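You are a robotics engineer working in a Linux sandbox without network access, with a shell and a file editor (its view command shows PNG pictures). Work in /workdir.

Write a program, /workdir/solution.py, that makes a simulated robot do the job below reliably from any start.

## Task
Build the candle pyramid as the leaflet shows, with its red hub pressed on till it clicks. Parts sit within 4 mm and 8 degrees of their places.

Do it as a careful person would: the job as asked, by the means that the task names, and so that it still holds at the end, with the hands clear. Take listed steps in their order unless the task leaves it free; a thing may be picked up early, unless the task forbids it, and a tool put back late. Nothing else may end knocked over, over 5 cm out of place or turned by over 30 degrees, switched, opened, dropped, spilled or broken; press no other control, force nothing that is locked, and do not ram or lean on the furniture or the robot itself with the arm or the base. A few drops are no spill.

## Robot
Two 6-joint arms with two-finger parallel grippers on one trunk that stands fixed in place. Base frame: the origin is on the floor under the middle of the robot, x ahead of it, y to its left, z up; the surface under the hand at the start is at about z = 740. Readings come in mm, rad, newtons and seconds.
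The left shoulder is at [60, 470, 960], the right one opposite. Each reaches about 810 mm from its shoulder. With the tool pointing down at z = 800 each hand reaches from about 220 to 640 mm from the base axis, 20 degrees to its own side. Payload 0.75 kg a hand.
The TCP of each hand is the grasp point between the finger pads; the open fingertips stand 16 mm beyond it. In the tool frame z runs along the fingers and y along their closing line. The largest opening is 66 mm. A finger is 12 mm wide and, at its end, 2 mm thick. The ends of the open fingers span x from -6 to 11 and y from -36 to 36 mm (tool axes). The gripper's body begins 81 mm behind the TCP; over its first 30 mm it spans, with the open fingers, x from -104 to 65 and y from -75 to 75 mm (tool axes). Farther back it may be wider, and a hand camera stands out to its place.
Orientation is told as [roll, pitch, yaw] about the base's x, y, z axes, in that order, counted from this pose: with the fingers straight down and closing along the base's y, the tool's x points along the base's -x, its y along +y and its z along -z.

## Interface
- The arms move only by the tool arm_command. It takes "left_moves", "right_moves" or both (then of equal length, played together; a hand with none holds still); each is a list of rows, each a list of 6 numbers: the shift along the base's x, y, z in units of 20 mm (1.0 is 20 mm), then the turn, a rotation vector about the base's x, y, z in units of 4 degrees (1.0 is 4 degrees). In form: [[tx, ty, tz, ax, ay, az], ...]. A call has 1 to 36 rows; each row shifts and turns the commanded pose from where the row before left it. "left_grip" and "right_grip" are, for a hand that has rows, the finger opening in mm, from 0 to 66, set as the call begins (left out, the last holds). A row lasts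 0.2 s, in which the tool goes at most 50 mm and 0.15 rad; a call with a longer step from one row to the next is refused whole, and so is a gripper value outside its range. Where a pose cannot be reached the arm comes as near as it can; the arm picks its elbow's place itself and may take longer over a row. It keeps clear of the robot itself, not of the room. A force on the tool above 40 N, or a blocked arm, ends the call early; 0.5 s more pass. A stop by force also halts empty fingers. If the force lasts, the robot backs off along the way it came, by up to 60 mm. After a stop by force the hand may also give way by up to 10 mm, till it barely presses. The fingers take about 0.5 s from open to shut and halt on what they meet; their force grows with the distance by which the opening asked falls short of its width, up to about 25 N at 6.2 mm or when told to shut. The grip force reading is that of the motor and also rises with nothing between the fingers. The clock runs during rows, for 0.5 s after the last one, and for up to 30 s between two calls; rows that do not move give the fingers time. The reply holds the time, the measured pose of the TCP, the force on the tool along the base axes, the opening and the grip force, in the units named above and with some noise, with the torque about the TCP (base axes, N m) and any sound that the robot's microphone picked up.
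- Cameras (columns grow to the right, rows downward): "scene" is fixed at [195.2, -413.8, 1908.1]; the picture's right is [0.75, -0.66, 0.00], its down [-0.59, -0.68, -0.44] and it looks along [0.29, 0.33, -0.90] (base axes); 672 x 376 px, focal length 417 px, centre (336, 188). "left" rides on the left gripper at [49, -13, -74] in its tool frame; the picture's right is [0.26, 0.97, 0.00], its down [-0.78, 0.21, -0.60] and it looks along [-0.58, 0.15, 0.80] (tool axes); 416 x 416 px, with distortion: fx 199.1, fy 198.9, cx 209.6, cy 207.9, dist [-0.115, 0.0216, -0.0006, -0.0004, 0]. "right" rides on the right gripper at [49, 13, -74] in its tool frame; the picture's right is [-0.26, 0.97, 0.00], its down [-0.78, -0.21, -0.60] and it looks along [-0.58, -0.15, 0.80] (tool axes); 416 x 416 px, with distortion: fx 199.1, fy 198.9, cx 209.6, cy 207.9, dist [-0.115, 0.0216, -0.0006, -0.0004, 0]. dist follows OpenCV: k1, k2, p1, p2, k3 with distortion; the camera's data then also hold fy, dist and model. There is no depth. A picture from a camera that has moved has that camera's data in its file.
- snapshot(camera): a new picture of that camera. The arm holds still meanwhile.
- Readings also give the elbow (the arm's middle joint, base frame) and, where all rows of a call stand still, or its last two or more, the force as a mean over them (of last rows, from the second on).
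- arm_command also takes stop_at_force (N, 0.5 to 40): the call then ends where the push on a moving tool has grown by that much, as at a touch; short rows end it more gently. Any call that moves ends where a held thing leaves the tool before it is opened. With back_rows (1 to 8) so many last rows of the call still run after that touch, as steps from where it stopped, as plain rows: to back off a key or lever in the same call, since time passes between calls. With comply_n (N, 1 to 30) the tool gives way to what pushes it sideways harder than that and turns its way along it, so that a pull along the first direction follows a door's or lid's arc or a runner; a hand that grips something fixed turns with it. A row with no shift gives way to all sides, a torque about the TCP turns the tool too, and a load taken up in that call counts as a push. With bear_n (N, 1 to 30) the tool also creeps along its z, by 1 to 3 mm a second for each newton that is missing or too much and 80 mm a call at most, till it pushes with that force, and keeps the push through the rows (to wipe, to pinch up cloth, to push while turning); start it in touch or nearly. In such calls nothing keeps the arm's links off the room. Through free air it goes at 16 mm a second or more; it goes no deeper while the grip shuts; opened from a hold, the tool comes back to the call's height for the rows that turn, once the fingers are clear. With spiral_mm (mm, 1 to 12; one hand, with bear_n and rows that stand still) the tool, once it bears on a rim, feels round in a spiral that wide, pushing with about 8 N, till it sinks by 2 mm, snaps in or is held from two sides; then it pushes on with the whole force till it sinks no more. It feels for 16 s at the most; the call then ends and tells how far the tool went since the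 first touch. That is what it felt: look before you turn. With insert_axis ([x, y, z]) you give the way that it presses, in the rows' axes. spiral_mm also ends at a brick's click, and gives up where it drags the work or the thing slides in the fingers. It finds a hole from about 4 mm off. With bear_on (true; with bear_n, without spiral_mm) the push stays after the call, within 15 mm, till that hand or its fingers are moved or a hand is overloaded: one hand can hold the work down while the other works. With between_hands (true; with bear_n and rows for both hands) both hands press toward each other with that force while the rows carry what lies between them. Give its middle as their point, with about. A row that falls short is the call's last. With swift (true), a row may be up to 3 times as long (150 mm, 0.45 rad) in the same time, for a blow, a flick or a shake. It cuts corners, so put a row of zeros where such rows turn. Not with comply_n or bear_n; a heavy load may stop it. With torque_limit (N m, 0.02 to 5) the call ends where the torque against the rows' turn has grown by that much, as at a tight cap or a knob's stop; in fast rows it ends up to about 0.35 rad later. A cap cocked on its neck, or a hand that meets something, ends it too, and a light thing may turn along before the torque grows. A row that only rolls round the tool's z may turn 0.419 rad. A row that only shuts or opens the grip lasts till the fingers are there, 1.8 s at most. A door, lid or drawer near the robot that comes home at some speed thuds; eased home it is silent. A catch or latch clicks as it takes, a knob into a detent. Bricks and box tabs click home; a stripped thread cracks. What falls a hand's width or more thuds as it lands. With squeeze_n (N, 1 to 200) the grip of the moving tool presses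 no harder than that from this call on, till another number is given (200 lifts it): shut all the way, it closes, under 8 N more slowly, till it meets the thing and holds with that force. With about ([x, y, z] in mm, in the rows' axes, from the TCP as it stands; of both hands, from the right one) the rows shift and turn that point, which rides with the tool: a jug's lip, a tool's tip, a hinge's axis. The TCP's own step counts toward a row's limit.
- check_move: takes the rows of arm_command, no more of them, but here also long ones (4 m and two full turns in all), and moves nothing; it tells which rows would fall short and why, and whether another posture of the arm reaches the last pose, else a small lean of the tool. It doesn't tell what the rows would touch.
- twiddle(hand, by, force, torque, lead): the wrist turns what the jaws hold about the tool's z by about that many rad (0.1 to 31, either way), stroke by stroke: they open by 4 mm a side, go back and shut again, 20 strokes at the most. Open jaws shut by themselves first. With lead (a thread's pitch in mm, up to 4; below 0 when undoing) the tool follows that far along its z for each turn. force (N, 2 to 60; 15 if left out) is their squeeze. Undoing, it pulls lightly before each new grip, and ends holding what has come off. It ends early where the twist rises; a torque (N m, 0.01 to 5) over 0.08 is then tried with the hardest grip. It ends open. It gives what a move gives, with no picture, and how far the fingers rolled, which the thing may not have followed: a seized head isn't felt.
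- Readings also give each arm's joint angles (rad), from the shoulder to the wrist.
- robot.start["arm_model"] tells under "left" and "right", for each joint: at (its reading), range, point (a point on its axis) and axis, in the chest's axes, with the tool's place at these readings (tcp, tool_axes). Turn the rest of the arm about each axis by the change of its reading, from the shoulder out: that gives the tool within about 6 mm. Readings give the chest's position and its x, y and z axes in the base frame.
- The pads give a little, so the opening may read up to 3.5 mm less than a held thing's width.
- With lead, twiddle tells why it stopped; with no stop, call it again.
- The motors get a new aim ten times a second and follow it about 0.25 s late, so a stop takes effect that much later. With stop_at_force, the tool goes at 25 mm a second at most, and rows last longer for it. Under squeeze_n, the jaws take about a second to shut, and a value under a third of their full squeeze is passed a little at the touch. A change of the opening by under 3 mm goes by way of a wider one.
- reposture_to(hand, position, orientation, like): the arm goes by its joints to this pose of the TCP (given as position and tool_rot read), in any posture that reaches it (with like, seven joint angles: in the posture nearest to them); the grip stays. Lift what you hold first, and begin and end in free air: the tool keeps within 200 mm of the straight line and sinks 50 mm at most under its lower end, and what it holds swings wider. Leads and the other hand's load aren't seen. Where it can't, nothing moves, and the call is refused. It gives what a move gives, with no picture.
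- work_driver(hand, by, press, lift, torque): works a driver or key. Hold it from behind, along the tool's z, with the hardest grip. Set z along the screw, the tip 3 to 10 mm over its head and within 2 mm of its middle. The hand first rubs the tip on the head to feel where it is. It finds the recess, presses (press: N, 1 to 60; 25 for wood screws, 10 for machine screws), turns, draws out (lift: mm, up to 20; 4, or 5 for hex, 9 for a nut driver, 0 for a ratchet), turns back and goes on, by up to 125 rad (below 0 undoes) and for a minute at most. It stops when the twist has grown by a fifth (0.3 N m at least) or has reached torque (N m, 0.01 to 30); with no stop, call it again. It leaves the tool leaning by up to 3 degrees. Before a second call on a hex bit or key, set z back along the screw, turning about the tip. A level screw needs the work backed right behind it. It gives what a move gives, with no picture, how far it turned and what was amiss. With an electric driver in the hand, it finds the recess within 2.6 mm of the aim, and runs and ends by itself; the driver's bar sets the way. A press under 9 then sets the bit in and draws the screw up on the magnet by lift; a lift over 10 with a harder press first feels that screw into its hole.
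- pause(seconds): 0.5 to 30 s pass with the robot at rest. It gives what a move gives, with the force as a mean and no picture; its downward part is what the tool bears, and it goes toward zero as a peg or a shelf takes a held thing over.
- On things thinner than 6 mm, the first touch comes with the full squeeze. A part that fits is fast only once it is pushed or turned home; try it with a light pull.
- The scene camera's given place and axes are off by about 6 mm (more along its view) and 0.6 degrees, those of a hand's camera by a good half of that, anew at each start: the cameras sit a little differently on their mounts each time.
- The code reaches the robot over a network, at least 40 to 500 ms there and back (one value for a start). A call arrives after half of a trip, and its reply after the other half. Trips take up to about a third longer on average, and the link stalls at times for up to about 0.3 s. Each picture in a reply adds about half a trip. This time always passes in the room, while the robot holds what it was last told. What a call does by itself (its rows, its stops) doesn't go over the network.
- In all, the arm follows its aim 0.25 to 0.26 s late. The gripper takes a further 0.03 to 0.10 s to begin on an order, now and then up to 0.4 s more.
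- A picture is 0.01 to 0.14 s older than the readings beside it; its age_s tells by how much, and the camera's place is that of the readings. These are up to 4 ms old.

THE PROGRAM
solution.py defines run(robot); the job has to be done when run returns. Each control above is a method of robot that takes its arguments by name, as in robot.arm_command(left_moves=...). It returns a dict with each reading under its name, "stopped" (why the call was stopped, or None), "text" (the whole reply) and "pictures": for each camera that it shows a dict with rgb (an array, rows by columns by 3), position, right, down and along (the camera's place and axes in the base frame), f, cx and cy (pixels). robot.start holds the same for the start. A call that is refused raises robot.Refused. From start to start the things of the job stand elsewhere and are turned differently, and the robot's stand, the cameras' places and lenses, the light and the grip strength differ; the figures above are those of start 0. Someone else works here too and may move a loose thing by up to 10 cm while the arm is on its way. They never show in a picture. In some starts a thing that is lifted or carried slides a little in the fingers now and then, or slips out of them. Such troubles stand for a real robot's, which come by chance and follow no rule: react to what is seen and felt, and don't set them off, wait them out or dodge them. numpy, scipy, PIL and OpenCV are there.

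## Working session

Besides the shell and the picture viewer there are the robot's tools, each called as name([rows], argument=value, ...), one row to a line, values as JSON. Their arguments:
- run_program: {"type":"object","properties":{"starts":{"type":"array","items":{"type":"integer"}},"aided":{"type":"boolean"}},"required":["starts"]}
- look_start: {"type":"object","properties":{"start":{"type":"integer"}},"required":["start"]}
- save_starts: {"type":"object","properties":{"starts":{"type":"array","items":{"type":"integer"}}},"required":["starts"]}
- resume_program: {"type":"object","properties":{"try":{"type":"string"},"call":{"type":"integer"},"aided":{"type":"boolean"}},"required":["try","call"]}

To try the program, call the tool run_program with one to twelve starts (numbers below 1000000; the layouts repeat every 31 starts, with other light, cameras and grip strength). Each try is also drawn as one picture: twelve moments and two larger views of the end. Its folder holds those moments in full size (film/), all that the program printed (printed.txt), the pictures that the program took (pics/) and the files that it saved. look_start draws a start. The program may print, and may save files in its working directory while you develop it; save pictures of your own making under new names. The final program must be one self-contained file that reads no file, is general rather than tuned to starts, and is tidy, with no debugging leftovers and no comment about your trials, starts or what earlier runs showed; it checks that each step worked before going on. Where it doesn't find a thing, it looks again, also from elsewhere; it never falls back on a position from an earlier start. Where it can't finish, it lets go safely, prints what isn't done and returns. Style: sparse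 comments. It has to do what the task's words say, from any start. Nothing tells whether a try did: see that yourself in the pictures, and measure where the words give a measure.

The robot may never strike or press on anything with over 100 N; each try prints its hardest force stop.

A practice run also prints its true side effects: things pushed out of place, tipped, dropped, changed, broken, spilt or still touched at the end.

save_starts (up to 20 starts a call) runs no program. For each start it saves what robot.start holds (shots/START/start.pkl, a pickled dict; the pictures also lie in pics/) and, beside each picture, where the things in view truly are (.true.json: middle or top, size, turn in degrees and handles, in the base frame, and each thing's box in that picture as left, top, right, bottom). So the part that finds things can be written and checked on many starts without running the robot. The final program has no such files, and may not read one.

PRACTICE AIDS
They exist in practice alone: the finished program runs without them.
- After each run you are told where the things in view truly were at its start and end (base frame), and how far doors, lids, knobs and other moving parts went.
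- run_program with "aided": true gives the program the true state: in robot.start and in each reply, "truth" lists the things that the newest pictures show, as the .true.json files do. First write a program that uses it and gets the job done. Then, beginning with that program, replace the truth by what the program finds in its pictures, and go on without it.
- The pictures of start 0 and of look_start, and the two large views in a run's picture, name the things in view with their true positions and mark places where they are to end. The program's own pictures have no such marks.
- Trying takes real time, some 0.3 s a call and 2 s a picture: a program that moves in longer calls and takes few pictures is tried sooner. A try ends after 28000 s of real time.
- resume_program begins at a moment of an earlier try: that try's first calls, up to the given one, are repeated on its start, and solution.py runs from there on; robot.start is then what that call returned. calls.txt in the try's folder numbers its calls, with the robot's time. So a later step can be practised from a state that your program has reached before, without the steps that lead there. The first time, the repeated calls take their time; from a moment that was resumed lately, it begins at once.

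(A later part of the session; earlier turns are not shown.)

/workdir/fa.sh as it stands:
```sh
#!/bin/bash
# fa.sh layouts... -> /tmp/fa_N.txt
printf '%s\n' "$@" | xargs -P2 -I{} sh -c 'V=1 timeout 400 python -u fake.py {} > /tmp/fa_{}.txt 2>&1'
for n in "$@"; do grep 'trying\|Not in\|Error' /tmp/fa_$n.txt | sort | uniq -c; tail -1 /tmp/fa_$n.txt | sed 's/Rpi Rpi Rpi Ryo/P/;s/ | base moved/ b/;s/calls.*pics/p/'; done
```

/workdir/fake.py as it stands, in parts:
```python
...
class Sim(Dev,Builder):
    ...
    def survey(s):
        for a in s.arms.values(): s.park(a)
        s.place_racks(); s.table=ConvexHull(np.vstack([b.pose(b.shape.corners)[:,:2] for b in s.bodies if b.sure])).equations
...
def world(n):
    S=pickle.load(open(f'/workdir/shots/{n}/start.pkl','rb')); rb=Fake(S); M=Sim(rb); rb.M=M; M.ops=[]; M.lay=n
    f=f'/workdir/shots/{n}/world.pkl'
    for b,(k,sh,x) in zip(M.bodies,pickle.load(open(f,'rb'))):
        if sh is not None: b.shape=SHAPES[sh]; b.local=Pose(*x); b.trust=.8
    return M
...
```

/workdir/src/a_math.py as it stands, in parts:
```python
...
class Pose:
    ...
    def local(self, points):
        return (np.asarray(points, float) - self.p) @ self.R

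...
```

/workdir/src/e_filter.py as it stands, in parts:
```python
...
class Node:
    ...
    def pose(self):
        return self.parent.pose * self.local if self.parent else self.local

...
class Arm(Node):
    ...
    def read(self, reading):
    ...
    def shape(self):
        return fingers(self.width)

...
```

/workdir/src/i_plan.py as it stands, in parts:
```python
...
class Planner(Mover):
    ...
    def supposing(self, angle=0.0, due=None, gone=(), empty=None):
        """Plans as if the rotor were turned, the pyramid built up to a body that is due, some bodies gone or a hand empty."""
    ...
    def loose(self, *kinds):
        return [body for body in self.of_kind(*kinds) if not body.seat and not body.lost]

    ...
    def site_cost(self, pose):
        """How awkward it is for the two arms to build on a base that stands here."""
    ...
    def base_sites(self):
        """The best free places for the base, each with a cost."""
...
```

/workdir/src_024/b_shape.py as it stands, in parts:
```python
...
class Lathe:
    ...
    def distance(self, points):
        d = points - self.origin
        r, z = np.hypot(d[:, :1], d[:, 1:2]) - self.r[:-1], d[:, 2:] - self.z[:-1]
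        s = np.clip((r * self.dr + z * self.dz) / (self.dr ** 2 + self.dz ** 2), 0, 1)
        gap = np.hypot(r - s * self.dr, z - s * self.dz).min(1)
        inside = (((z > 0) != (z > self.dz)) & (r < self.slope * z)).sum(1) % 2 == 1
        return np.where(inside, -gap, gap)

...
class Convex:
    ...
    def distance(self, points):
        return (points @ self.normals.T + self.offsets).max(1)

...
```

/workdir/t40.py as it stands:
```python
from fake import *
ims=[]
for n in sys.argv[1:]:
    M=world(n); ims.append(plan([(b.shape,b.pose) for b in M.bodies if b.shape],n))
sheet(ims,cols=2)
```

```bash
cd /workdir && (./fa.sh 0 1 2 3 4 5 6 7 9 12 13 14 15 16 17 18 19 20 21 22 23 24 25 26 27 28 30 > /tmp/fa_all.txt 2>&1 &) ; cat src/d_vision.py | cut -c1-220 | head -300; grep -n "SHOVE\|shoved\|put down\|lost\|at grip" /tmp/fa_29.txt | head -12
```

```text
# ---------------------------------------------------------------- pictures

LEVELS = 40
# Clusters of each material: weight, then mean and spread of colour_features, with the table taken as white.
COLOURS = [
    (TABLE, 0.21, (0.04, -0.08, -0.53), (0.07, 0.07, 0.25)),
    (TABLE, 0.77, (0.00, 0.01, -0.04), (0.06, 0.06, 0.18)),
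    (WOOD, 0.26, (1.23, -1.11, -1.19), (0.11, 0.19, 0.33)),
    (WOOD, 0.52, (1.05, -0.85, -0.57), (0.09, 0.12, 0.23)),
    (WOOD, 0.22, (0.73, -0.46, -0.23), (0.18, 0.18, 0.23)),
    (BRASS, 0.23, (1.64, -1.80, -1.86), (0.34, 0.46, 0.18)),
    (BRASS, 0.30, (1.13, -2.61, -1.52), (0.19, 0.42, 0.17)),
    (BRASS, 0.29, (0.81, -2.05, -1.01), (0.12, 0.42, 0.23)),
    (BRASS, 0.18, (0.42, -1.11, -0.23), (0.18, 0.40, 0.30)),
    (CREAM, 0.07, (0.56, -0.99, -0.99), (0.13, 0.22, 0.47)),
    (CREAM, 0.17, (0.38, -0.74, -0.19), (0.07, 0.10, 0.21)),
    (CREAM, 0.22, (0.25, -0.57, 0.09), (0.06, 0.10, 0.14)),
    (CREAM, 0.45, (0.14, -0.37, 0.30), (0.07, 0.11, 0.14)),
    (CREAM, 0.10, (0.02, -0.24, 0.41), (0.10, 0.13, 0.12)),
    (RED, 0.48, (3.42, -0.49, -1.60), (0.28, 0.20, 0.25)),
    (RED, 0.21, (2.91, -0.80, -1.32), (0.50, 0.40, 0.27)),
    (RED, 0.22, (2.58, -0.20, -0.70), (0.33, 0.10, 0.23)),
    (RED, 0.09, (0.85, -0.19, -0.04), (0.47, 0.29, 0.29)),
    (GREEN, 0.12, (-0.31, -0.39, -2.52), (0.21, 0.25, 0.17)),
    (GREEN, 0.20, (-1.24, -1.39, -1.90), (0.35, 0.27, 0.26)),
    (GREEN, 0.29, (-1.53, -1.30, -1.13), (0.13, 0.11, 0.22)),
    (GREEN, 0.22, (-1.20, -1.01, -0.88), (0.14, 0.13, 0.26)),
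    (GREEN, 0.17, (-0.66, -0.54, -0.64), (0.25, 0.21, 0.44)),
    (RACK, 0.75, (0.87, -0.76, -1.18), (0.14, 0.18, 0.37)),
    (RACK, 0.25, (0.54, -0.35, -0.62), (0.15, 0.15, 0.30)),
    (BLACK, 0.55, (0.19, -0.19, -1.99), (0.11, 0.13, 0.32)),
    (BLACK, 0.45, (0.07, -0.01, -1.69), (0.09, 0.11, 0.57)),
    (PALE, 1.00, (0.00, 0.10, 0.45), (0.06, 0.06, 0.15)),
]


def colour_features(balanced):
    r, g, b = np.moveaxis(np.log(balanced + 0.06), -1, 0)
    return np.stack([2 * (r - g), 2 * (b - g), (r + g + b) / 3], -1)


def material_table():
    """How likely each material is for each white-balanced colour."""
    axis = ((np.arange(LEVELS) + 0.5) / LEVELS) ** 2 * 2.8
    x = colour_features(np.stack(np.meshgrid(axis, axis, axis, indexing="ij"), -1).reshape(-1, 3))
    table = np.zeros((len(x), ANY), np.float32)
    for material, weight, mean, spread in COLOURS:
        table[:, material] += weight * (1 + (((x - mean) / spread) ** 2).sum(1) / 6) ** -4.5 / np.prod(spread)
    table /= table.sum(1, keepdims=True)
    table[:, DARK] = table[:, BLACK]
    return table


class Picture:
    materials = material_table()

    def __init__(self, name, data):
        self.name = name
        self.rgb = np.asarray(data["rgb"])[..., :3].astype(np.float32)
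        self.size = np.array(self.rgb.shape[1::-1])
        self.f = vec(data["f"], data.get("fy", data["f"]))
        self.c = vec(data["cx"], data["cy"]) + PIXEL_ORIGIN
        self.dist = np.array(data.get("dist", [0] * 5), float)
        u, _, vt = np.linalg.svd(np.array([data["right"], data["down"], data["along"]], float).T)
        self.told = self.pose = Pose(data["position"], u @ vt)
        self.white = vec(130, 130, 130)

    def pixels(self, flat):
        """From points of the ideal image plane to pixels."""
        k1, k2, p1, p2, k3 = self.dist
        x, y = flat[..., 0], flat[..., 1]
        r2 = x * x + y * y
        gain = 1 + r2 * (k1 + r2 * (k2 + r2 * k3))
        return np.stack([x * gain + 2 * p1 * x * y + p2 * (r2 + 2 * x * x),
                         y * gain + 2 * p2 * x * y + p1 * (r2 + 2 * y * y)], -1) * self.f + self.c

    def project(self, points):
        local = self.pose.local(points)
        return self.pixels(np.clip(local[..., :2] / np.maximum(local[..., 2:], 1), -3, 3))

    def inside(self, uv, margin=3):
        return ((uv > margin) & (uv < self.size - 1 - margin)).all(-1)

    def rays_flat(self, flat):
        d = np.concatenate([flat, np.ones((len(flat), 1))], 1)
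        return d / norm(d, axis=1, keepdims=True) @ self.pose.R.T

    def rays(self, uv):
        uv = np.asarray(uv, float).reshape(-1, 2)
        flat = (uv - self.c) / self.f
        for _ in range(12 if self.dist.any() else 0):
            flat = flat + (uv - self.pixels(flat)) / self.f
        return self.rays_flat(flat)

    def on_plane(self, uv, z):
        d = self.rays(uv)
        return self.pose.p + d * ((z - self.pose.p[2]) / np.minimum(d[:, 2:], -1e-3))

    def sample(self, uv):
        uv = uv.astype(np.float32)
        return cv2.remap(self.rgb, uv[..., 0], uv[..., 1], cv2.INTER_CUBIC, borderMode=cv2.BORDER_REPLICATE)

    def table_colour(self):
        grid = np.stack(np.meshgrid(np.arange(240, 680, 12), np.arange(-580, 580, 12), [TABLE_Z]), -1).reshape(-1, 3)
        uv = self.project(grid)
        u, v = uv[self.inside(uv)].astype(int).T
        rgb = self.rgb[v, u]
        grey = rgb[(rgb.min(1) > 0.68 * rgb.max(1)) & (rgb[:, 1] > 60) & (rgb[:, 1] < 215)]
        if len(grey) < 150:
            return None
        return np.median(grey / grey[:, 1:2], 0) * np.percentile(grey[:, 1], 65)

    def classify(self, rgb):
        """Index into the table of materials."""
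        k = (np.sqrt(np.maximum(rgb, 0) / (2.8 * self.white).astype(np.float32)) * LEVELS).astype(int)
        k = np.minimum(k, LEVELS - 1)
        return (k[..., 0] * LEVELS + k[..., 1]) * LEVELS + k[..., 2]

    def codes(self):
        return self.classify(self.rgb)

    def chance(self, material):
        return Picture.materials[:, material][self.codes]

    def lookup(self, image, points, outside=0.0):
        """Values of an image of this size where the points appear."""
        uv = self.project(points).astype(np.float32).reshape(-1, points.shape[-2], 2)
        return np.concatenate([cv2.remap(image, part, None, cv2.INTER_LINEAR, borderValue=outside)
                               for part in np.split(uv, range(30000, len(uv), 30000))]).reshape(points.shape[:-1])

    def coarse_rays(self):
        """Rays in the camera's axes, for every third pixel."""
        return self.rays(np.stack(np.meshgrid(*[np.arange(1, n, 3) for n in self.size]), -1)) @ self.pose.R

    def owners(self, scene):
        """For every third pixel, the index of the solid that it shows, or -1."""
        return cast(scene, self.pose.p, self.coarse_rays @ self.pose.R.T)[1].reshape((self.size[1] + 1) // 3, -1)


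class Outline:
    """The visible borders between materials on one solid of a scene, as the picture should show them."""

    def __init__(self, pic, scene, index, spacing=3.0):
        shape, pose = scene[index]
        eye = pose.local(pic.pose.p)
        step = [spacing * max(norm(piece.centre - eye), 60) / pic.f[0] for piece in shape.pieces]
        edges = [piece.edges(eye, s) for piece, s in zip(shape.pieces, step)]
        points, tangents = (np.concatenate(part) for part in zip(*edges))
        to_camera = pic.pose.inv() * pose
        local, along = to_camera(points), tangents @ to_camera.R.T
        flat = local[:, :2] / np.maximum(local[:, 2:], 1)
        keep = (local[:, 2] > 15) & pic.inside(pic.pixels(flat), 5)
        points, local, along, flat = points[keep], local[keep], along[keep], flat[keep]
        along = along[:, :2] - flat * along[:, 2:]
        normals = along[:, ::-1] * (1, -1) / (norm(along, axis=1, keepdims=True) + 1e-12)
        probes = flat + normals * vec(-1.3, -0.25, 0.25, 1.3)[:, None, None] / pic.f[0]
        depth, owner, material = (a.reshape(4, -1) for a in cast(scene, pic.pose.p, pic.rays_flat(probes.reshape(-1, 2))))
        distance = norm(local, axis=1)
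        own = (owner[1:3] == index) & (np.abs(depth[1:3] - distance) < 4 + 0.02 * distance)
        flip = own[1] & (~own[0] | (material[1] == DARK))
        normals[flip] *= -1
        material[:, flip], owner[:, flip], depth[:, flip] = material[::-1, flip], owner[::-1, flip], depth[::-1, flip]
        plain = (material[2] == material[3]) & (material[0] != material[2]) & ((material[0] == material[1]) | (owner[0] != index))
        in_front = (depth[2] > distance - 4 - 0.02 * distance) & (material[2] != BLACK) & (material[0] != BLACK)
        keep = own.any(0) & np.where(material[1] == BLACK, (owner[2] < 0) & (owner[3] < 0), (material[1] != material[2]) & plain & in_front)
        self.points, self.flat, self.normals = points[keep], flat[keep], normals[keep]
        self.inner, self.outer = material[1, keep], material[2, keep]
        self.offsets, self.strength = np.zeros((2, 2, len(self.points)))

    def search(self, pic, reach):
        """Looks along each normal for such a border; keeps the two best places."""
        n = len(self.points)
        if not n:
            return
        reach = int(np.ceil(2 * reach))
        t = np.arange(-reach - 6, reach + 7) / 2
        side = self.normals[:, ::-1] * (1, -1) / pic.f[0]
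        line = self.flat[:, None] + self.normals[:, None] * t[:, None] / pic.f[0]
        rgb = (pic.sample(pic.pixels(line + 0.6 * side[:, None])) + pic.sample(pic.pixels(line - 0.6 * side[:, None]))) / 2
        codes = pic.classify(rgb)
        inner = Picture.materials[codes, self.inner[:, None]]
        known = (self.outer != ANY)[:, None]
        outer = np.where(known, Picture.materials[codes, np.minimum(self.outer, ANY - 1)[:, None]], 1 - inner)
        m = 2 * reach + 1
        before = np.maximum(inner[:, 2:2 + m], inner[:, 4:4 + m])
        after = np.maximum(outer[:, 8:8 + m], outer[:, 10:10 + m])
        leaves = 1 - np.minimum(inner[:, 8:8 + m], inner[:, 10:10 + m])
        light = rgb.mean(2) + 8
        darker = np.clip(3 - 3 * np.minimum(light[:, 8:8 + m], light[:, 10:10 + m]) / light[:, 3:3 + m], 0, 1)
        hole = self.outer == DARK
        self.unlit = (light[:, reach + 2:reach + 11].max(1) < 0.36 * pic.white.mean()) & (self.inner != BLACK)
        after[hole] = leaves[hole] = darker[hole]
        colour = rgb / pic.white.astype(np.float32)
        colour = colour - 0.6 * colour.mean(2, keepdims=True)
        slope = norm(colour[:, 2:] - colour[:, :-2], axis=2)
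        low, mid, high = slope[:, 4:4 + m], slope[:, 5:5 + m], slope[:, 6:6 + m]
        score = np.minimum(mid / 0.06, 1) * np.sqrt(before * (0.7 * after + 0.3 * leaves)) * (mid >= low) * (mid > high)
        score = score * (0.75 + 0.25 * mid / (mid.max(1, keepdims=True) + 1e-6))
        rows = np.arange(n)
        for k in range(2):
            best = score.argmax(1)
            a, b, c = low[rows, best], mid[rows, best], high[rows, best]
            self.offsets[k] = t[best + 6] + np.clip(0.25 * (c - a) / np.maximum(2 * b - a - c, 1e-6), -0.3, 0.3)
            self.strength[k] = score[rows, best]
            score[rows, best] = 0
        self.strength[self.strength < 0.25] = 0

    def misfit(self, camera, pose, f, scale):
        """Residuals in pixels, their weights, and their slopes for a twist of the solid about its origin."""
        arms = self.points @ pose.R.T
        local = camera.local(arms + pose.p)
        z = np.maximum(local[:, 2:], 5)
        flat = local[:, :2] / z
        both = ((flat - self.flat) * self.normals).sum(1) * f - self.offsets
        fit = self.strength / (1 + (both / scale) ** 2) ** 2
        pick = fit[1] > fit[0]
        g = np.concatenate([self.normals, -(self.normals * flat).sum(1, keepdims=True)], 1) * f / z @ camera.R.T
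        return np.where(pick, both[1], both[0]), fit.max(0), np.concatenate([g, np.cross(arms, g)], 1)

    def slide(self, pic, reach):
        """Coarse search: the shift in the picture at which the outline best encloses its colours."""
        reach = int(reach)
        pad, side = reach + 8, 2 * reach + 1
        score = np.zeros((side, side), np.float32)
        plain = np.flatnonzero(self.inner != DARK)
        plain = plain[::1 + len(plain) // 120]
        for material in set(self.inner[plain]):
            chance = np.pad(cv2.GaussianBlur(pic.chance(material), (0, 0), 1.2), pad, mode="edge")
            some = plain[self.inner[plain] == material]
            for way in (-1, 1):
                for u, v in pic.pixels(self.flat[some] + way * 2.2 * self.normals[some] / pic.f[0]).round().astype(int) + 8:
                    score -= way * chance[v:v + side, u:u + side]
        steps = np.arange(-reach, reach + 1)
        score = score / max(len(plain), 1) - 0.12 * (steps ** 2 + steps[:, None] ** 2) / reach ** 2
        shift = steps[list(np.unravel_index(score.argmax(), score.shape)[::-1])]
        uv = pic.pixels(self.flat)
        moved = pic.rays(uv + shift) @ pic.pose.R
        self.offsets = np.tile(((moved[:, :2] / moved[:, 2:] - self.flat) * self.normals).sum(1) * pic.f[0], (2, 1))
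        self.strength = np.ones_like(self.offsets)


class Fit:
    """One solid of a scene fitted to a picture; `spread` is the covariance of its pose relative to the camera."""

    def __init__(self, pic, scene, index, spread):
        scene = list(scene)
        shape, start = scene[index]
        self.pose, self.count, self.support = start, 0, 0.0
        outline = Outline(pic, scene, index)
        if len(outline.points) < 8:
            return
        slopes = outline.misfit(pic.pose, start, pic.f[0], 1)[2]
        self.doubt = doubt = np.sqrt(((slopes @ spread) * slopes).sum(1).mean())
        stages = [None, 7, 4, 2] if doubt > 2.5 else [6, 3, 2] if doubt > 1.2 else [3, 2]
        prior, drawn = np.linalg.inv(spread), start
        for reach in stages:
            if norm(self.pose(shape.corners[::5]) - drawn(shape.corners[::5]), axis=1).max() > 0.8:
                scene[index], drawn = (shape, self.pose), self.pose
                outline = Outline(pic, scene, index)
                if len(outline.points) < 8:
                    return
            if reach:
                outline.search(pic, reach)
            else:
                outline.slide(pic, min(4.5 * doubt, 70))
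            for k in range(4 if reach else 2):
                r, w, slopes = outline.misfit(pic.pose, self.pose, pic.f[0], max(0.8, reach / (1.2 + k)) if reach else 200)
                w = w * (4 / max(1, reach - 2) if reach else 0.05)
                # Blur and lighting widen or narrow a whole outline a little; that offset is left free.
                common, total = slopes.T @ w, w.sum() + 30
                self.weight = slopes.T * w @ slopes - np.outer(common, common) / total
                self.pull = common * (w @ r) / total - slopes.T @ (w * r)
                step = np.linalg.solve(self.weight + prior, self.pull - prior @ start.twist_to(self.pose))
                self.pose, self.pull = self.pose.moved(step), self.pull - self.weight @ step
        borne_out = (w > 0) & (np.abs(r) < 1)
        self.outline, self.count = outline, int((borne_out | ~outline.unlit).sum())
        self.support = borne_out.sum() / max(self.count, 0.6 * len(r))

    @property
    def evidence(self):
        """How much the picture speaks for (above 0) or against the solid being here."""
        return (self.support - 0.62) * np.clip((self.count - 10) / 30, 0, 1)
4:5 at grip [-0.  0. -0.  0.  0.  0.]
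7:8 put down base 2.44 [ 360. -110.  740.] 0.0
10:18 shoved [-0.9  0.5 -0.6] [ 5.79 75.78  0.  ] [ 5.79 75.78  0.  ]
11:19 lost vane [515. 181. 756.]
13:22 at grip [ 0. -0.  0. -0. -0. -0.]
16:26 put down vane 4.02 [373. 401. 756.] 36.0
19:36 shoved [-0.9  0.5 -0.6] [ 5.79 75.78  0.  ] [ 5.79 75.78  0.  ]
20:37 lost vane [519. 241. 756.]
24:40 at grip [-0.  0.  0. -0. -0.  0.]
30:55 at grip [ 0.  0.  0.  0. -0.  0.]
36:70 at grip [-0.  0. -0. -0. -0. -0.]
42:87 at grip [-0.  0.  0. -0.  0.  0.]
```

```bash
cd /workdir && cat > build.py <<'E'
import glob,re,ast,sys
s=''.join(open(f).read() for f in sorted(glob.glob('/workdir/src/*.py')))
s=''.join(l for l in s.splitlines(True) if '#DEV' not in l)
open('/workdir/final.py','w').write(s)
T=ast.parse(s); names=set(); used={}
for n in ast.walk(T):
    if isinstance(n,(ast.FunctionDef,ast.ClassDef)): names.add(n.name)
    if isinstance(n,ast.Name): (names.add(n.id) if isinstance(n.ctx,ast.Store) else used.__setitem__(n.id,1))
    if isinstance(n,ast.Attribute): (names.add(n.attr) if isinstance(n.ctx,ast.Store) else used.__setitem__(n.attr,1))
print('lines',s.count('\n'),'unused',sorted(n for n in names if n not in used and not n.startswith('_')))
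for f in ast.walk(T):
    if isinstance(f,ast.FunctionDef):
        st={n.id for n in ast.walk(f) if isinstance(n,ast.Name) and isinstance(n.ctx,ast.Store)}|{a.arg for a in f.args.args}
        ld={n.id for n in ast.walk(f) if isinstance(n,ast.Name) and isinstance(n.ctx,ast.Load)}
        if st-ld-{'_','self'}: print(' unused in',f.name,st-ld-{'_','self'})
print('long lines',sum(len(l)>120 for l in s.split('\n')),max(map(len,s.split('\n'))))
E
python build.py; sleep 480; cat /tmp/fa_all.txt; ls -t /tmp/fa_*.txt | head -3
```

```text
lines 2387 unused ['force', 'run']
 unused in retrace {'start'}
 unused in in_sight {'y'}
 unused in search {'count'}
long lines 94 158
/tmp/fa_17.txt
/tmp/fa_16.txt
/tmp/fa_15.txt
```

```bash
cd /workdir && for i in $(seq 56); do pgrep -f fake.py >/dev/null || break; sleep 10; done; cat /tmp/fa_all.txt
```

```text
0 Lba down Rtu Ltr Ltr T100 Ltr P Lca Rca Lca Lca Rhu Lva Lva Lva T-80 Lva Lva Lva down Rva b 63 p 287 t 1043 cpu 69
      1 Not in place: 1 x vane
      2 vane: no free way; trying again
1 Lva down Rtu Ltr Rtr T120 Ltr P Rca Lca Lca Rhu Rva Lva down Rva Lva down Rva Lva down Lva down Lva down Lva down down T60 Rva Lva down Lva down T120 Rva Lva down Lva down Lva down Lva down Lva down Lva down Lva down Lva down Lva down Lva down b 0 p 361 t 1382 cpu 150
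2 Rtu Ltr Rtr Ltr P Lca Rca Lca Lca Rhu Lva Lva Lva T-60 Lva Lva Lva down T-60 Lva b 0 p 280 t 978 cpu 34
3 Lba down Rtu Ltr T40 Ltr Ltr down Ltr P Lca Rca Lca Lca Rhu Lva Lva Lva Lva Lva T-60 Lva b 19 p 287 t 992 cpu 51
4 Rba down Rva down Rtu Rtr Rtr Ltr P Lca Rca Rca Rhu Rva Rva Rva Lva down Rva Lva down Rva Lva down Rva b 62 p 286 t 1012 cpu 62
5 Rtu Rtr Ltr T80 Ltr P Rca Lca Lca Rhu Rva T-20 Lva Lva T-80 Lva Lva down T20 Rva Rva b 0 p 271 t 1016 cpu 44
6 Lba down Rtu Ltr Ltr T-40 Ltr P Lca Rca Lca Lca Rhu Lva Lva Lva T40 Lva T60 Lva T-80 Rva b 27 p 285 t 1008 cpu 38
7 Rtu Rtr Ltr T100 Ltr P Rca Rca Lca Rhu Rva T-20 Lva Lva down Rva Lva down Rva Lva down Lva down Lva down Rva Lva down Lva down T60 Rva b 0 p 305 t 1158 cpu 100
9 Rtu Ltr Ltr T80 Ltr P Lca Rca Lca Lca Rhu Lva Lva Lva T40 Lva Lva down Lva Rva down Rva b 0 p 287 t 1040 cpu 49
      1 Not in place: 1 x vane
      9 vane: no free way; trying again
12 Rba down Rtu Rtr Ltr T20 Ltr P Rca Lca Lca Rhu Rva T20 Lva T-60 Lva Lva down T-60 Lva Lva down T-120 Lva Lva down T-100 Rva Rva Rva T120 T-100 T100 T-120 Rva Rva Rva Rva Rva Rva b 57 p 291 t 1225 cpu 148
13 Rtu Rtr Rtr Rtr P Rca Lca Lca Rhu Lva T20 Lva Lva down Lva down T20 Rva Lva down Rva Lva down T-80 Rva Lva down Rva b 0 p 292 t 1101 cpu 73
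14 Rtu Rtr Ltr Ltr P Rca Lca Lca Rhu Rva Lva Lva T-40 Lva Lva T-40 Lva b 0 p 262 t 930 cpu 43
15 Rba down Rtu Ltr Rtr Ltr P Rca Lca Lca Rhu Lva Lva T-40 Lva Lva down T-60 Lva Lva Lva T60 b 52 p 274 t 976 cpu 33
16 Rva down Rtu Rtr Ltr T40 Ltr P Lca Rca Lca Lca Rhu Lva Rva Lva T-20 Lva Rva Lva down T140 Lva b 0 p 289 t 1012 cpu 46
17 Rba down Rtu Rtr Ltr Ltr P Lca Rca Lca Lca Rhu Rva T-20 Rva Lva down Rva Lva down Lva Lva down T-120 Lva T-60 Lva b 85 p 302 t 1120 cpu 39
18 Rtu Ltr Rtr Ltr P Lca Rca Lca Lca Rhu Lva Lva Lva T40 Lva T60 Lva Lva down Lva b 0 p 280 t 946 cpu 38
19 Rtu Ltr Ltr T80 Ltr P Lca Rca Lca Lca Rhu Lva Lva Lva T-40 Lva T-60 Lva T-120 Lva b 0 p 279 t 1029 cpu 34
20 Rba down Rtu Rtr Ltr T40 Ltr P Lca Lca Rca Lca Rhu Lva Lva T-60 Lva Lva T-40 Lva Lva down Lva b 118 p 291 t 1039 cpu 37
21 Rtu Ltr Ltr Rtr P Lca Rca Lca Lca Rhu Rva Lva Lva T-20 Lva T-60 Lva Lva down Lva b 0 p 280 t 1005 cpu 35
22 Rba down Rtu Ltr Ltr T-60 Ltr P Lca Rca Lca Lca Rhu Lva T20 Lva Lva T-40 Lva T-40 Lva T-20 Lva b 112 p 287 t 964 cpu 37
23 Rtu Ltr Ltr Rtr P Lca Rca Lca Lca Rhu Lva Lva Lva Lva T60 Lva Lva down Lva b 0 p 278 t 903 cpu 33
24 Lba down Rtu Ltr Ltr Ltr P Lca Rca Lca Lca Rhu Lva Lva Lva Lva T-20 Rva T-60 Lva b 25 p 280 t 1002 cpu 41
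25 Rba down Rtu Ltr Ltr Rtr P Lca Rca Lca Lca Rhu Rva Rva Lva Lva T-100 Lva Lva down T-120 Lva b 53 p 286 t 1026 cpu 46
26 Rtu Rtr Ltr Ltr P Lca Rca Lca Lca Rhu Lva Lva Lva T20 Lva T80 Lva Lva b 0 p 274 t 877 cpu 34
27 Rtu Rtr Ltr Ltr P Lca Rca Lca Lca Rhu Lva T-20 Lva Lva T60 Lva Lva down T20 Lva Rva down Rva b 0 p 288 t 1038 cpu 38
28 Rtu Rtr Ltr Ltr P Lca Lca Rca Lca Rhu Lva Lva T-40 Lva T-60 Lva Lva down Lva Lva down T40 Lva b 0 p 288 t 1019 cpu 39
30 Rtu Ltr Ltr Ltr P Lca Rca Lca Lca Rhu Lva Lva Lva T20 Lva Lva down Lva Lva b 0 p 278 t 952 cpu 38
```

```bash
cd /workdir && for n in 1 7 12; do echo "== $n"; grep -v "at grip\|closed\|lifted" /tmp/fa_$n.txt | awk '/sits hub/{f=1} f' | cut -c1-260 | head -48; done; python t40.py 1 7 12 13
```

```text
== 1
227 sits hub after 1 [-0.34 -0.12 -7.34] 0.11 0.4
227 vane [(1.63, 'right', 0), (1.59, 'right', 0), (2.6, 'left', 0)]
227 take [ 364. -110.  756.] 35.56 grip [3. 0. 5.] 30.0
247 sits vane after 1 [ 0.13  0.2  -3.  ] 0.0 0.4
247 vane []
255 put down vane 9.12 [ 327. -142.  756.] 36.0
263 vane [(5.35, 'right', 20), (3.33, 'right', 0), (3.47, 'right', 0), (4.2, 'right', -20)]
263 take [ 327. -142.  756.] 36.0 grip [12.  0.  5.] 45.0
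279 sits vane after 1 [-0.01 -0.02 -3.  ] 0.0 0.4
279 vane []
286 put down vane 6.01 [451.  69. 756.] 36.0
293 vane [(4.79, 'right', 40), (3.51, 'right', 0), (7.3, 'right', -20)]
293 take [451.  69. 756.] 36.0 grip [21.  0.  5.] 30.0
311 sits vane after 1 [-0.1  -0.12 -2.62] 0.06 0.4
311 vane []
318 put down vane 14.32 [432. 427. 756.] 36.0
324 vane []
330 put down vane 14.3 [394. 282. 756.] 36.0
336 vane []
342 put down vane 14.55 [458. 480. 756.] 36.0
348 vane []
354 put down vane 8.17 [ 366. -185.  756.] 36.0
NOWAY down vane left held ['put_down', 'put_down', 'hover', 'travel'] [-0.42  0.55  1.94  1.    1.04 -1.48] [ 1.13  1.06  0.9  -0.02  0.36  0.91] [37.37 26.6 ] [461. 491. 810.] [ 368. -174.  802.] other [ 507.  -88. 1029.]
NOWAY down vane left held ['put_down', 'put_down', 'hover', 'travel'] [-0.42  0.55  1.94  1.    1.04 -1.48] [ 1.13  1.06  0.9  -0.02  0.36  0.91] [37.37 26.6 ] [461. 491. 810.] [ 368. -174.  802.] other [ 330. -500. 1080.]
vane: no free way; trying again
357 put down vane 5.23 [ 327. -146.  756.] 36.0
364 vane [(5.16, 'right', 60), (5.29, 'right', -60)]
368 turned right 60.0 [-0.    0.01  0.    0.   -0.   60.  ]
368 vane [(8.95, 'right', 0), (10.73, 'right', -80)]
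368 take [ 327. -146.  756.] 36.0 grip [21.  0.  5.] 45.0
384 sits vane after 1 [-0.01 -0.02 -3.  ] 0.0 0.4
384 vane []
390 put down vane 14.44 [417. 423. 756.] 36.0
396 vane []
402 put down vane 6.21 [ 329. -150.  756.] 36.0
NOWAY down vane left held ['put_down', 'put_down', 'hover', 'travel'] [ 0.2   0.59  1.75  0.64  1.22 -1.26] [1.05 0.99 0.99 0.56 0.63 0.24] [21.67 14.44] [405. 284. 811.] [ 336. -141.  803.] other [ 503. -101. 1020.]
409 vane [(4.74, 'right', 120), (4.75, 'right', -120)]
414 turned right 120.0 [ -0.02  -0.     0.     0.     0.   120.  ]
414 vane [(7.83, 'right', 0)]
414 take [ 329. -150.  756.] 36.0 grip [3. 0. 5.] 30.0
NOWAY set vane right held ['advance', 'insert', 'hover', 'travel'] [ 1.02  0.87  1.19 -0.33  1.68  1.54] [ 0.78  0.56  0.96 -0.33  1.22  0.7 ] [ 6.11 12.85] [ 336. -141.  811.] [ 520.  -99. 1027.] other [ 330.  500. 1080.]
NOWAY set vane right held ['advance', 'insert', 'hover', 'travel'] [ 1.02  0.87  1.19 -0.33  1.68  1.54] [ 0.78  0.56  0.96 -0.33  1.22  0.7 ] [ 6.11 12.85] [ 336. -141.  811.] [ 520.  -99. 1027.] other [ 330.  500. 1080.]
vane: no free way; trying again
433 sits vane after 1 [ 0.01 -0.   -3.  ] 0.0 0.4
433 vane []
440 put down vane 14.23 [410. 393. 756.] 36.0
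446 vane []
452 put down vane 14.51 [443. 369. 756.] 36.0
== 7
211 sits hub after 1 [ 0.    0.   -7.75] 0.03 0.4
211 vane [(1.07, 'right', 0), (2.27, 'right', 0), (1.97, 'right', 0), (1.13, 'right', 0), (1.03, 'right', 0), (0.99, 'right', 0)]
211 take [328. -71. 756.] 38.94 grip [3. 0. 5.] 30.0
228 sits vane after 1 [-0.  0. -3.] 0.0 0.4
228 vane [(4.89, 'left', -20)]
231 turned right -20.0 [  0.  -0.   0.   0.  -0. -20.]
231 vane [(4.42, 'left', 0)]
231 take [405. 112. 765.] 3.32 grip [21.  0.  5.] 60.0
248 sits vane after 1 [ 0.   -0.01 -3.  ] 0.02 0.4
248 vane []
255 put down vane 4.03 [341. 136. 756.] 36.0
262 vane [(2.14, 'right', 0), (2.58, 'right', -20), (3.77, 'right', 40), (2.17, 'right', 0)]
262 take [341. 136. 756.] 36.0 grip [3. 0. 5.] 30.0
280 sits vane after 1 [-0.1   0.   -3.05] 0.03 0.4
280 vane []
286 put down vane 9.91 [343. 106. 756.] 36.0
292 vane [(2.62, 'right', -40), (3.63, 'right', 40), (2.07, 'right', 0)]
292 take [343. 106. 756.] 36.0 grip [12.  0.  5.] 30.0
NOWAY pick vane left  ['pick', 'approach', 'travel', 'park'] [ 1.25  0.98  1.1  -0.63  1.62  0.1 ] [-0.13 -0.42  1.93  0.03  1.43 -0.13] [23.84 40.  ] [316.  71. 795.] [ 330.  500. 1080.] other [ 406. -160. 1028.]
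309 sits vane after 1 [-0. -0. -3.] 0.0 0.4
309 vane []
315 put down vane 16.07 [289. 328. 756.] 36.0
322 vane []
328 put down vane 13.71 [267. 322. 756.] 36.0
334 vane []
340 put down vane 3.98 [354. 129. 756.] 36.0
347 vane [(3.6, 'right', 0), (4.08, 'right', 40)]
347 take [354. 129. 756.] 36.0 grip [3. 0. 5.] 15.0
364 sits vane after 1 [ 0.06 -0.06 -2.83] 0.03 0.4
364 vane []
370 put down vane 15.75 [385. 371. 756.] 36.0
376 vane []
382 put down vane 5.84 [337. 143. 756.] 36.0
388 vane [(3.51, 'right', 60)]
NOWAY turn left  ['advance', 'turn_rotor', 'turn_rotor', 'park'] [ 1.16  1.    1.06 -0.49  1.76 -2.86] [-0.13 -0.42  1.93  0.03  1.43 -0.13] [18.14 40.  ] [318. 105. 798.] [ 330.  500. 1080.] other [ 392. -157. 1034.]
395 turned right 60.0 [-0.  0.  0. -0.  0. 60.]
395 vane [(2.9, 'right', 0)]
395 take [337. 143. 756.] 36.0 grip [12.  0.  5.] 30.0
412 sits vane after 1 [ 0.14  0.06 -2.62] 0.06 0.4
415 lean [  0.     0.   204.25]
417 lean [  0.     0.   204.25]
The pyramid is built.
7 Rtu Rtr Ltr T100 Ltr Rpi Rpi Rpi Ryo Rca Rca Lca Rhu Rva T-20 Lva Lva down Rva Lva down Rva Lva down Lva down Lva down Rva Lva down Lva down T60 Rva | base moved 0 calls 418 pics 305 t 1158 cpu 100
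== 12
224 sits hub after 1 [ 0.04  0.04 -7.62] 0.04 0.4
224 vane [(2.48, 'right', 0), (1.79, 'right', 0), (1.4, 'right', 0), (4.88, 'left', 0)]
224 take [ 376. -127.  756.] 36.38 grip [3. 0. 5.] 30.0
241 sits vane after 1 [ 0.11  0.04 -2.79] 0.05 0.4
241 vane [(6.2, 'left', 20)]
245 turned right 20.0 [ 0.  0.  0. -0.  0. 20.]
245 vane [(5.73, 'left', 0)]
245 take [555. 298. 756.] 36.45 grip [21.  0.  5.] 30.0
261 sits vane after 1 [ 0.02 -0.08 -3.02] 0.02 0.4
261 vane [(6.57, 'left', -60)]
267 turned left -60.0 [ -0.  -0.   0.   0.  -0. -60.]
267 vane [(5.96, 'left', 0)]
267 take [488. 371. 756.] 35.84 grip [21.  0.  5.] 30.0
284 sits vane after 1 [-0.01  0.   -3.53] 0.05 0.4
284 doubt vane 0.4 [-0.01  0.   -3.53] 0.05
288 lean [ -0.01  -0.05 204.38]
290 lean [ -0.01  -0.05 204.38]
291 vane []
298 put down vane 6.25 [453. 377. 756.] 36.0
304 vane [(6.54, 'left', -60)]
308 turned right -60.0 [ -0.   0.   0.  -0.  -0. -60.]
308 vane [(5.93, 'left', 0)]
308 take [453. 377. 756.] 36.0 grip [21.  0.  5.] 30.0
325 sits vane after 1 [-0.   -0.   -3.53] 0.04 0.4
325 doubt vane 0.4 [-0.   -0.   -3.53] 0.04
328 lean [ -0.05  -0.02 204.38]
330 lean [ -0.05  -0.02 204.38]
331 vane []
338 put down vane 5.68 [374. 375. 756.] 36.0
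344 vane [(6.26, 'left', -120)]
349 turned right -120.0 [   0.    0.    0.   -0.    0. -120.]
349 vane [(5.44, 'left', 0)]
349 take [374. 375. 756.] 36.0 grip [21.  0.  5.] 30.0
366 sits vane after 1 [-0.01 -0.   -3.54] 0.05 0.4
366 doubt vane 0.4 [-0.01 -0.   -3.54] 0.05
370 lean [  0.01   0.05 204.38]
372 lean [  0.01   0.05 204.38]
373 vane []
381 put down vane 5.09 [ 289. -177.  756.] 36.0
388 vane [(3.86, 'right', -100)]
393 turned right -100.0 [   0.   -0.    0.    0.    0. -100.]
393 vane [(7.56, 'right', 0)]
393 take [ 289. -177.  756.] 36.0 grip [21.  0.  5.] 45.0
NOWAY pick vane right  ['pick', 'pick', 'approach', 'travel'] [ 0.88  0.46  1.08  0.04  1.35 -0.17] [ 1.07  0.92  1.21 -0.34  1.77  1.86] [36.9  17.16] [ 394.  -50. 1020.] [ 307. -151.  800.] other [ 330.  500. 1080.]
NOWAY pick vane right  ['pick', 'pick', 'approach', 'travel'] [ 0.88  0.46  1.08  0.04  1.35 -0.17] [ 1.07  0.92  1.21 -0.34  1.77  1.86] [36.9  17.16] [ 394.  -50. 1020.] [ 307. -151.  800.] other [ 330.  500. 1080.]
vane: no free way; trying again
395 vane [(8.12, 'right', 0)]
395 take [ 289. -177.  756.] 36.0 grip [21.  0.  5.] 45.0
```

View /workdir/v/a.png

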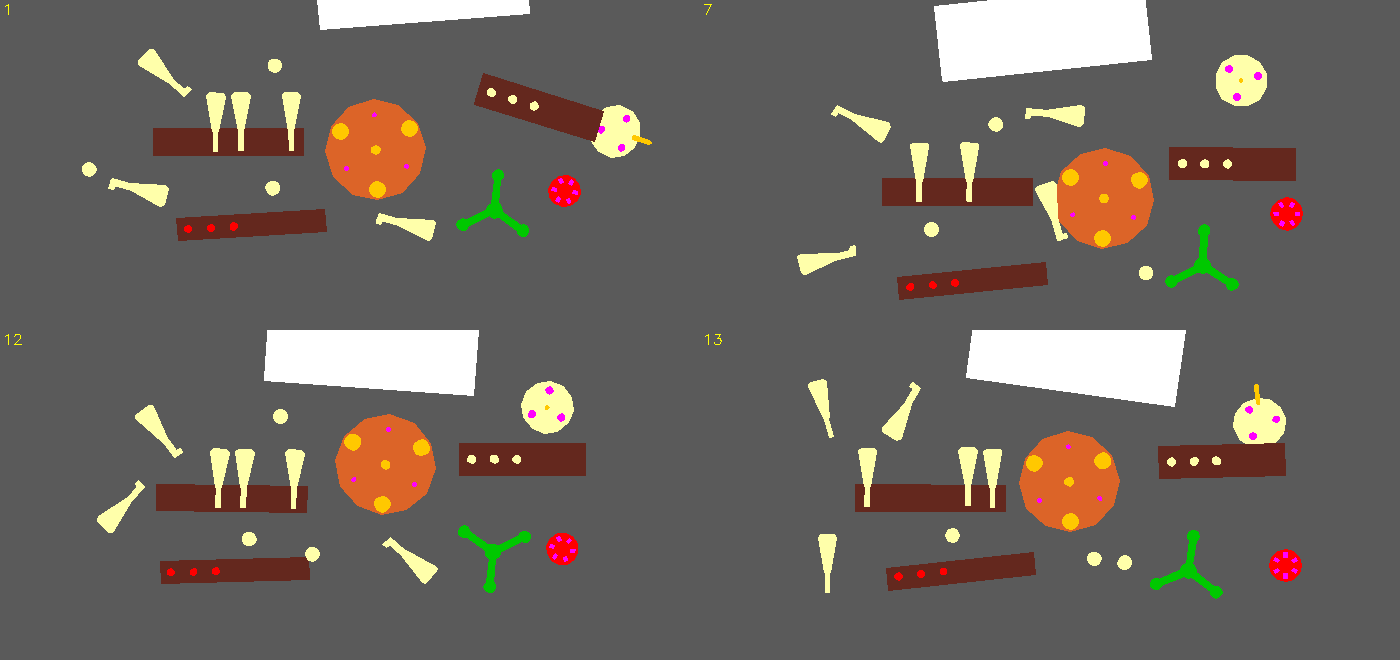

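```bash
cd /workdir && cat > t54.py <<'E'
from fake import *
for n in range(31):
    M=world(n); M.survey(); L=M.arms['left'].shoulder
    f=lambda s:'%.1f %s L%d'%(s[0],s[1].p[:2].astype(int),norm((s[1].p-L)[:2]))
    now=M.site_cost(M.base.pose); a=M.base_sites()
    small=[b for b in M.loose('tree','vane','yoke','hub') if b.pose.p[2]<760]
    with M.supposing(gone=small): b=M.base_sites()
    pts=b[0][1](BASE.skin); bl=[x.kind for x in small if x.shape.distance(x.pose.local(pts),np.full(len(pts),30.)).min()<12]
    print(n,f((now,M.base.pose)),'|',f(a[0]) if a else None,'|',f(b[0]),bl,flush=True)
E
python t54.py
```

```text
0 2.5 [483   1] L630 | 0.7 [420   0] L592 | 0.1 [380  10] L560 ['tree']
1 5.7 [ 501 -100] L720 | 4.2 [480 -70] L684 | 3.4 [ 410 -110] L677 ['vane']
2 2.3 [410 -51] L628 | 1.3 [400 -40] L612 | 1.3 [400 -40] L612 []
3 3.5 [397   2] L576 | 0.2 [390  20] L558 | 0.0 [340 -10] L555 ['tree']
4 10.7 [ 469 -198] L783 | 6.4 [ 410 -180] L738 | 6.2 [ 410 -170] L729 ['tree']
5 4.3 [ 410 -130] L694 | 2.9 [ 370 -130] L675 | 2.2 [ 340 -140] L671 ['tree']
6 5.7 [467  40] L592 | 2.2 [440  10] L596 | 0.0 [340 -10] L555 ['vane']
7 5.1 [ 403 -156] L715 | 6.4 [ 390 -180] L728 | 2.9 [ 350 -140] L675 ['vane']
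8 5.2 [ 417 -154] L719 | 3.5 [ 380 -130] L680 | 2.3 [ 340 -140] L671 ['tree']
9 1.4 [315 -10] L544 | 0.0 [340 -10] L555 | 0.0 [340 -10] L555 []
10 3.1 [501  10] L636 | 0.9 [430 -10] L606 | 0.9 [430 -10] L606 []
11 2.8 [489 -55] L678 | 2.3 [450 -60] L658 | 1.2 [370 -60] L614 ['tree']
12 9.3 [ 531 -120] L755 | 5.5 [490 -80] L698 | 1.9 [ 380 -100] L653 ['vane']
13 5.0 [497 -87] L708 | 3.5 [460 -80] L680 | 3.1 [ 360 -130] L670 ['tree', 'tree']
14 2.2 [419 -95] L670 | 1.9 [380 -90] L644 | 1.7 [360 -90] L635 []
15 4.9 [ 472 -102] L705 | 2.4 [ 420 -100] L674 | 1.7 [370 -90] L640 ['tree']
16 1.7 [414 -71] L647 | 1.1 [390 -40] L607 | 0.6 [340 -40] L581 ['tree']
17 14.5 [573 -86] L757 | 4.9 [490 -70] L690 | 1.1 [350 -60] L604 ['tree', 'vane', 'vane']
18 0.4 [389  -4] L577 | 0.2 [380  10] L560 | 0.1 [340   0] L547 ['tree']
19 1.5 [ 341 -101] L637 | 1.4 [340 -90] L626 | 1.4 [340 -90] L626 []
20 11.2 [586 -28] L724 | 2.4 [470 -50] L662 | 0.7 [390 -20] L590 ['tree', 'tree']
21 0.8 [312 -44] L573 | 0.6 [340 -40] L581 | 0.6 [340 -40] L581 []
22 2.4 [481 -28] L652 | 0.8 [370 -40] L596 | 0.8 [370 -40] L596 []
23 0.2 [380  -1] L569 | 0.1 [360   0] L557 | 0.0 [360   0] L557 []
24 4.4 [420   6] L587 | 0.9 [420   0] L592 | 0.0 [340 -10] L555 ['vane']
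25 4.5 [ 393 -142] L696 | 2.4 [ 340 -140] L671 | 2.4 [ 340 -140] L671 []
26 1.0 [429  14] L586 | 0.3 [400  10] L572 | 0.0 [340 -10] L555 ['yoke', 'tree', 'tree']
27 2.2 [428 -86] L668 | 1.1 [410 -20] L602 | 0.2 [340 -20] L564 ['vane']
28 2.5 [486 -50] L672 | 1.2 [360 -40] L591 | 0.6 [360 -30] L583 []
29 5.9 [ 481 -111] L718 | 2.0 [ 360 -110] L652 | 1.4 [360 -70] L617 ['tree']
30 1.2 [343  34] L519 | 0.0 [340  30] L521 | 0.0 [340 -10] L555 ['yoke']
```

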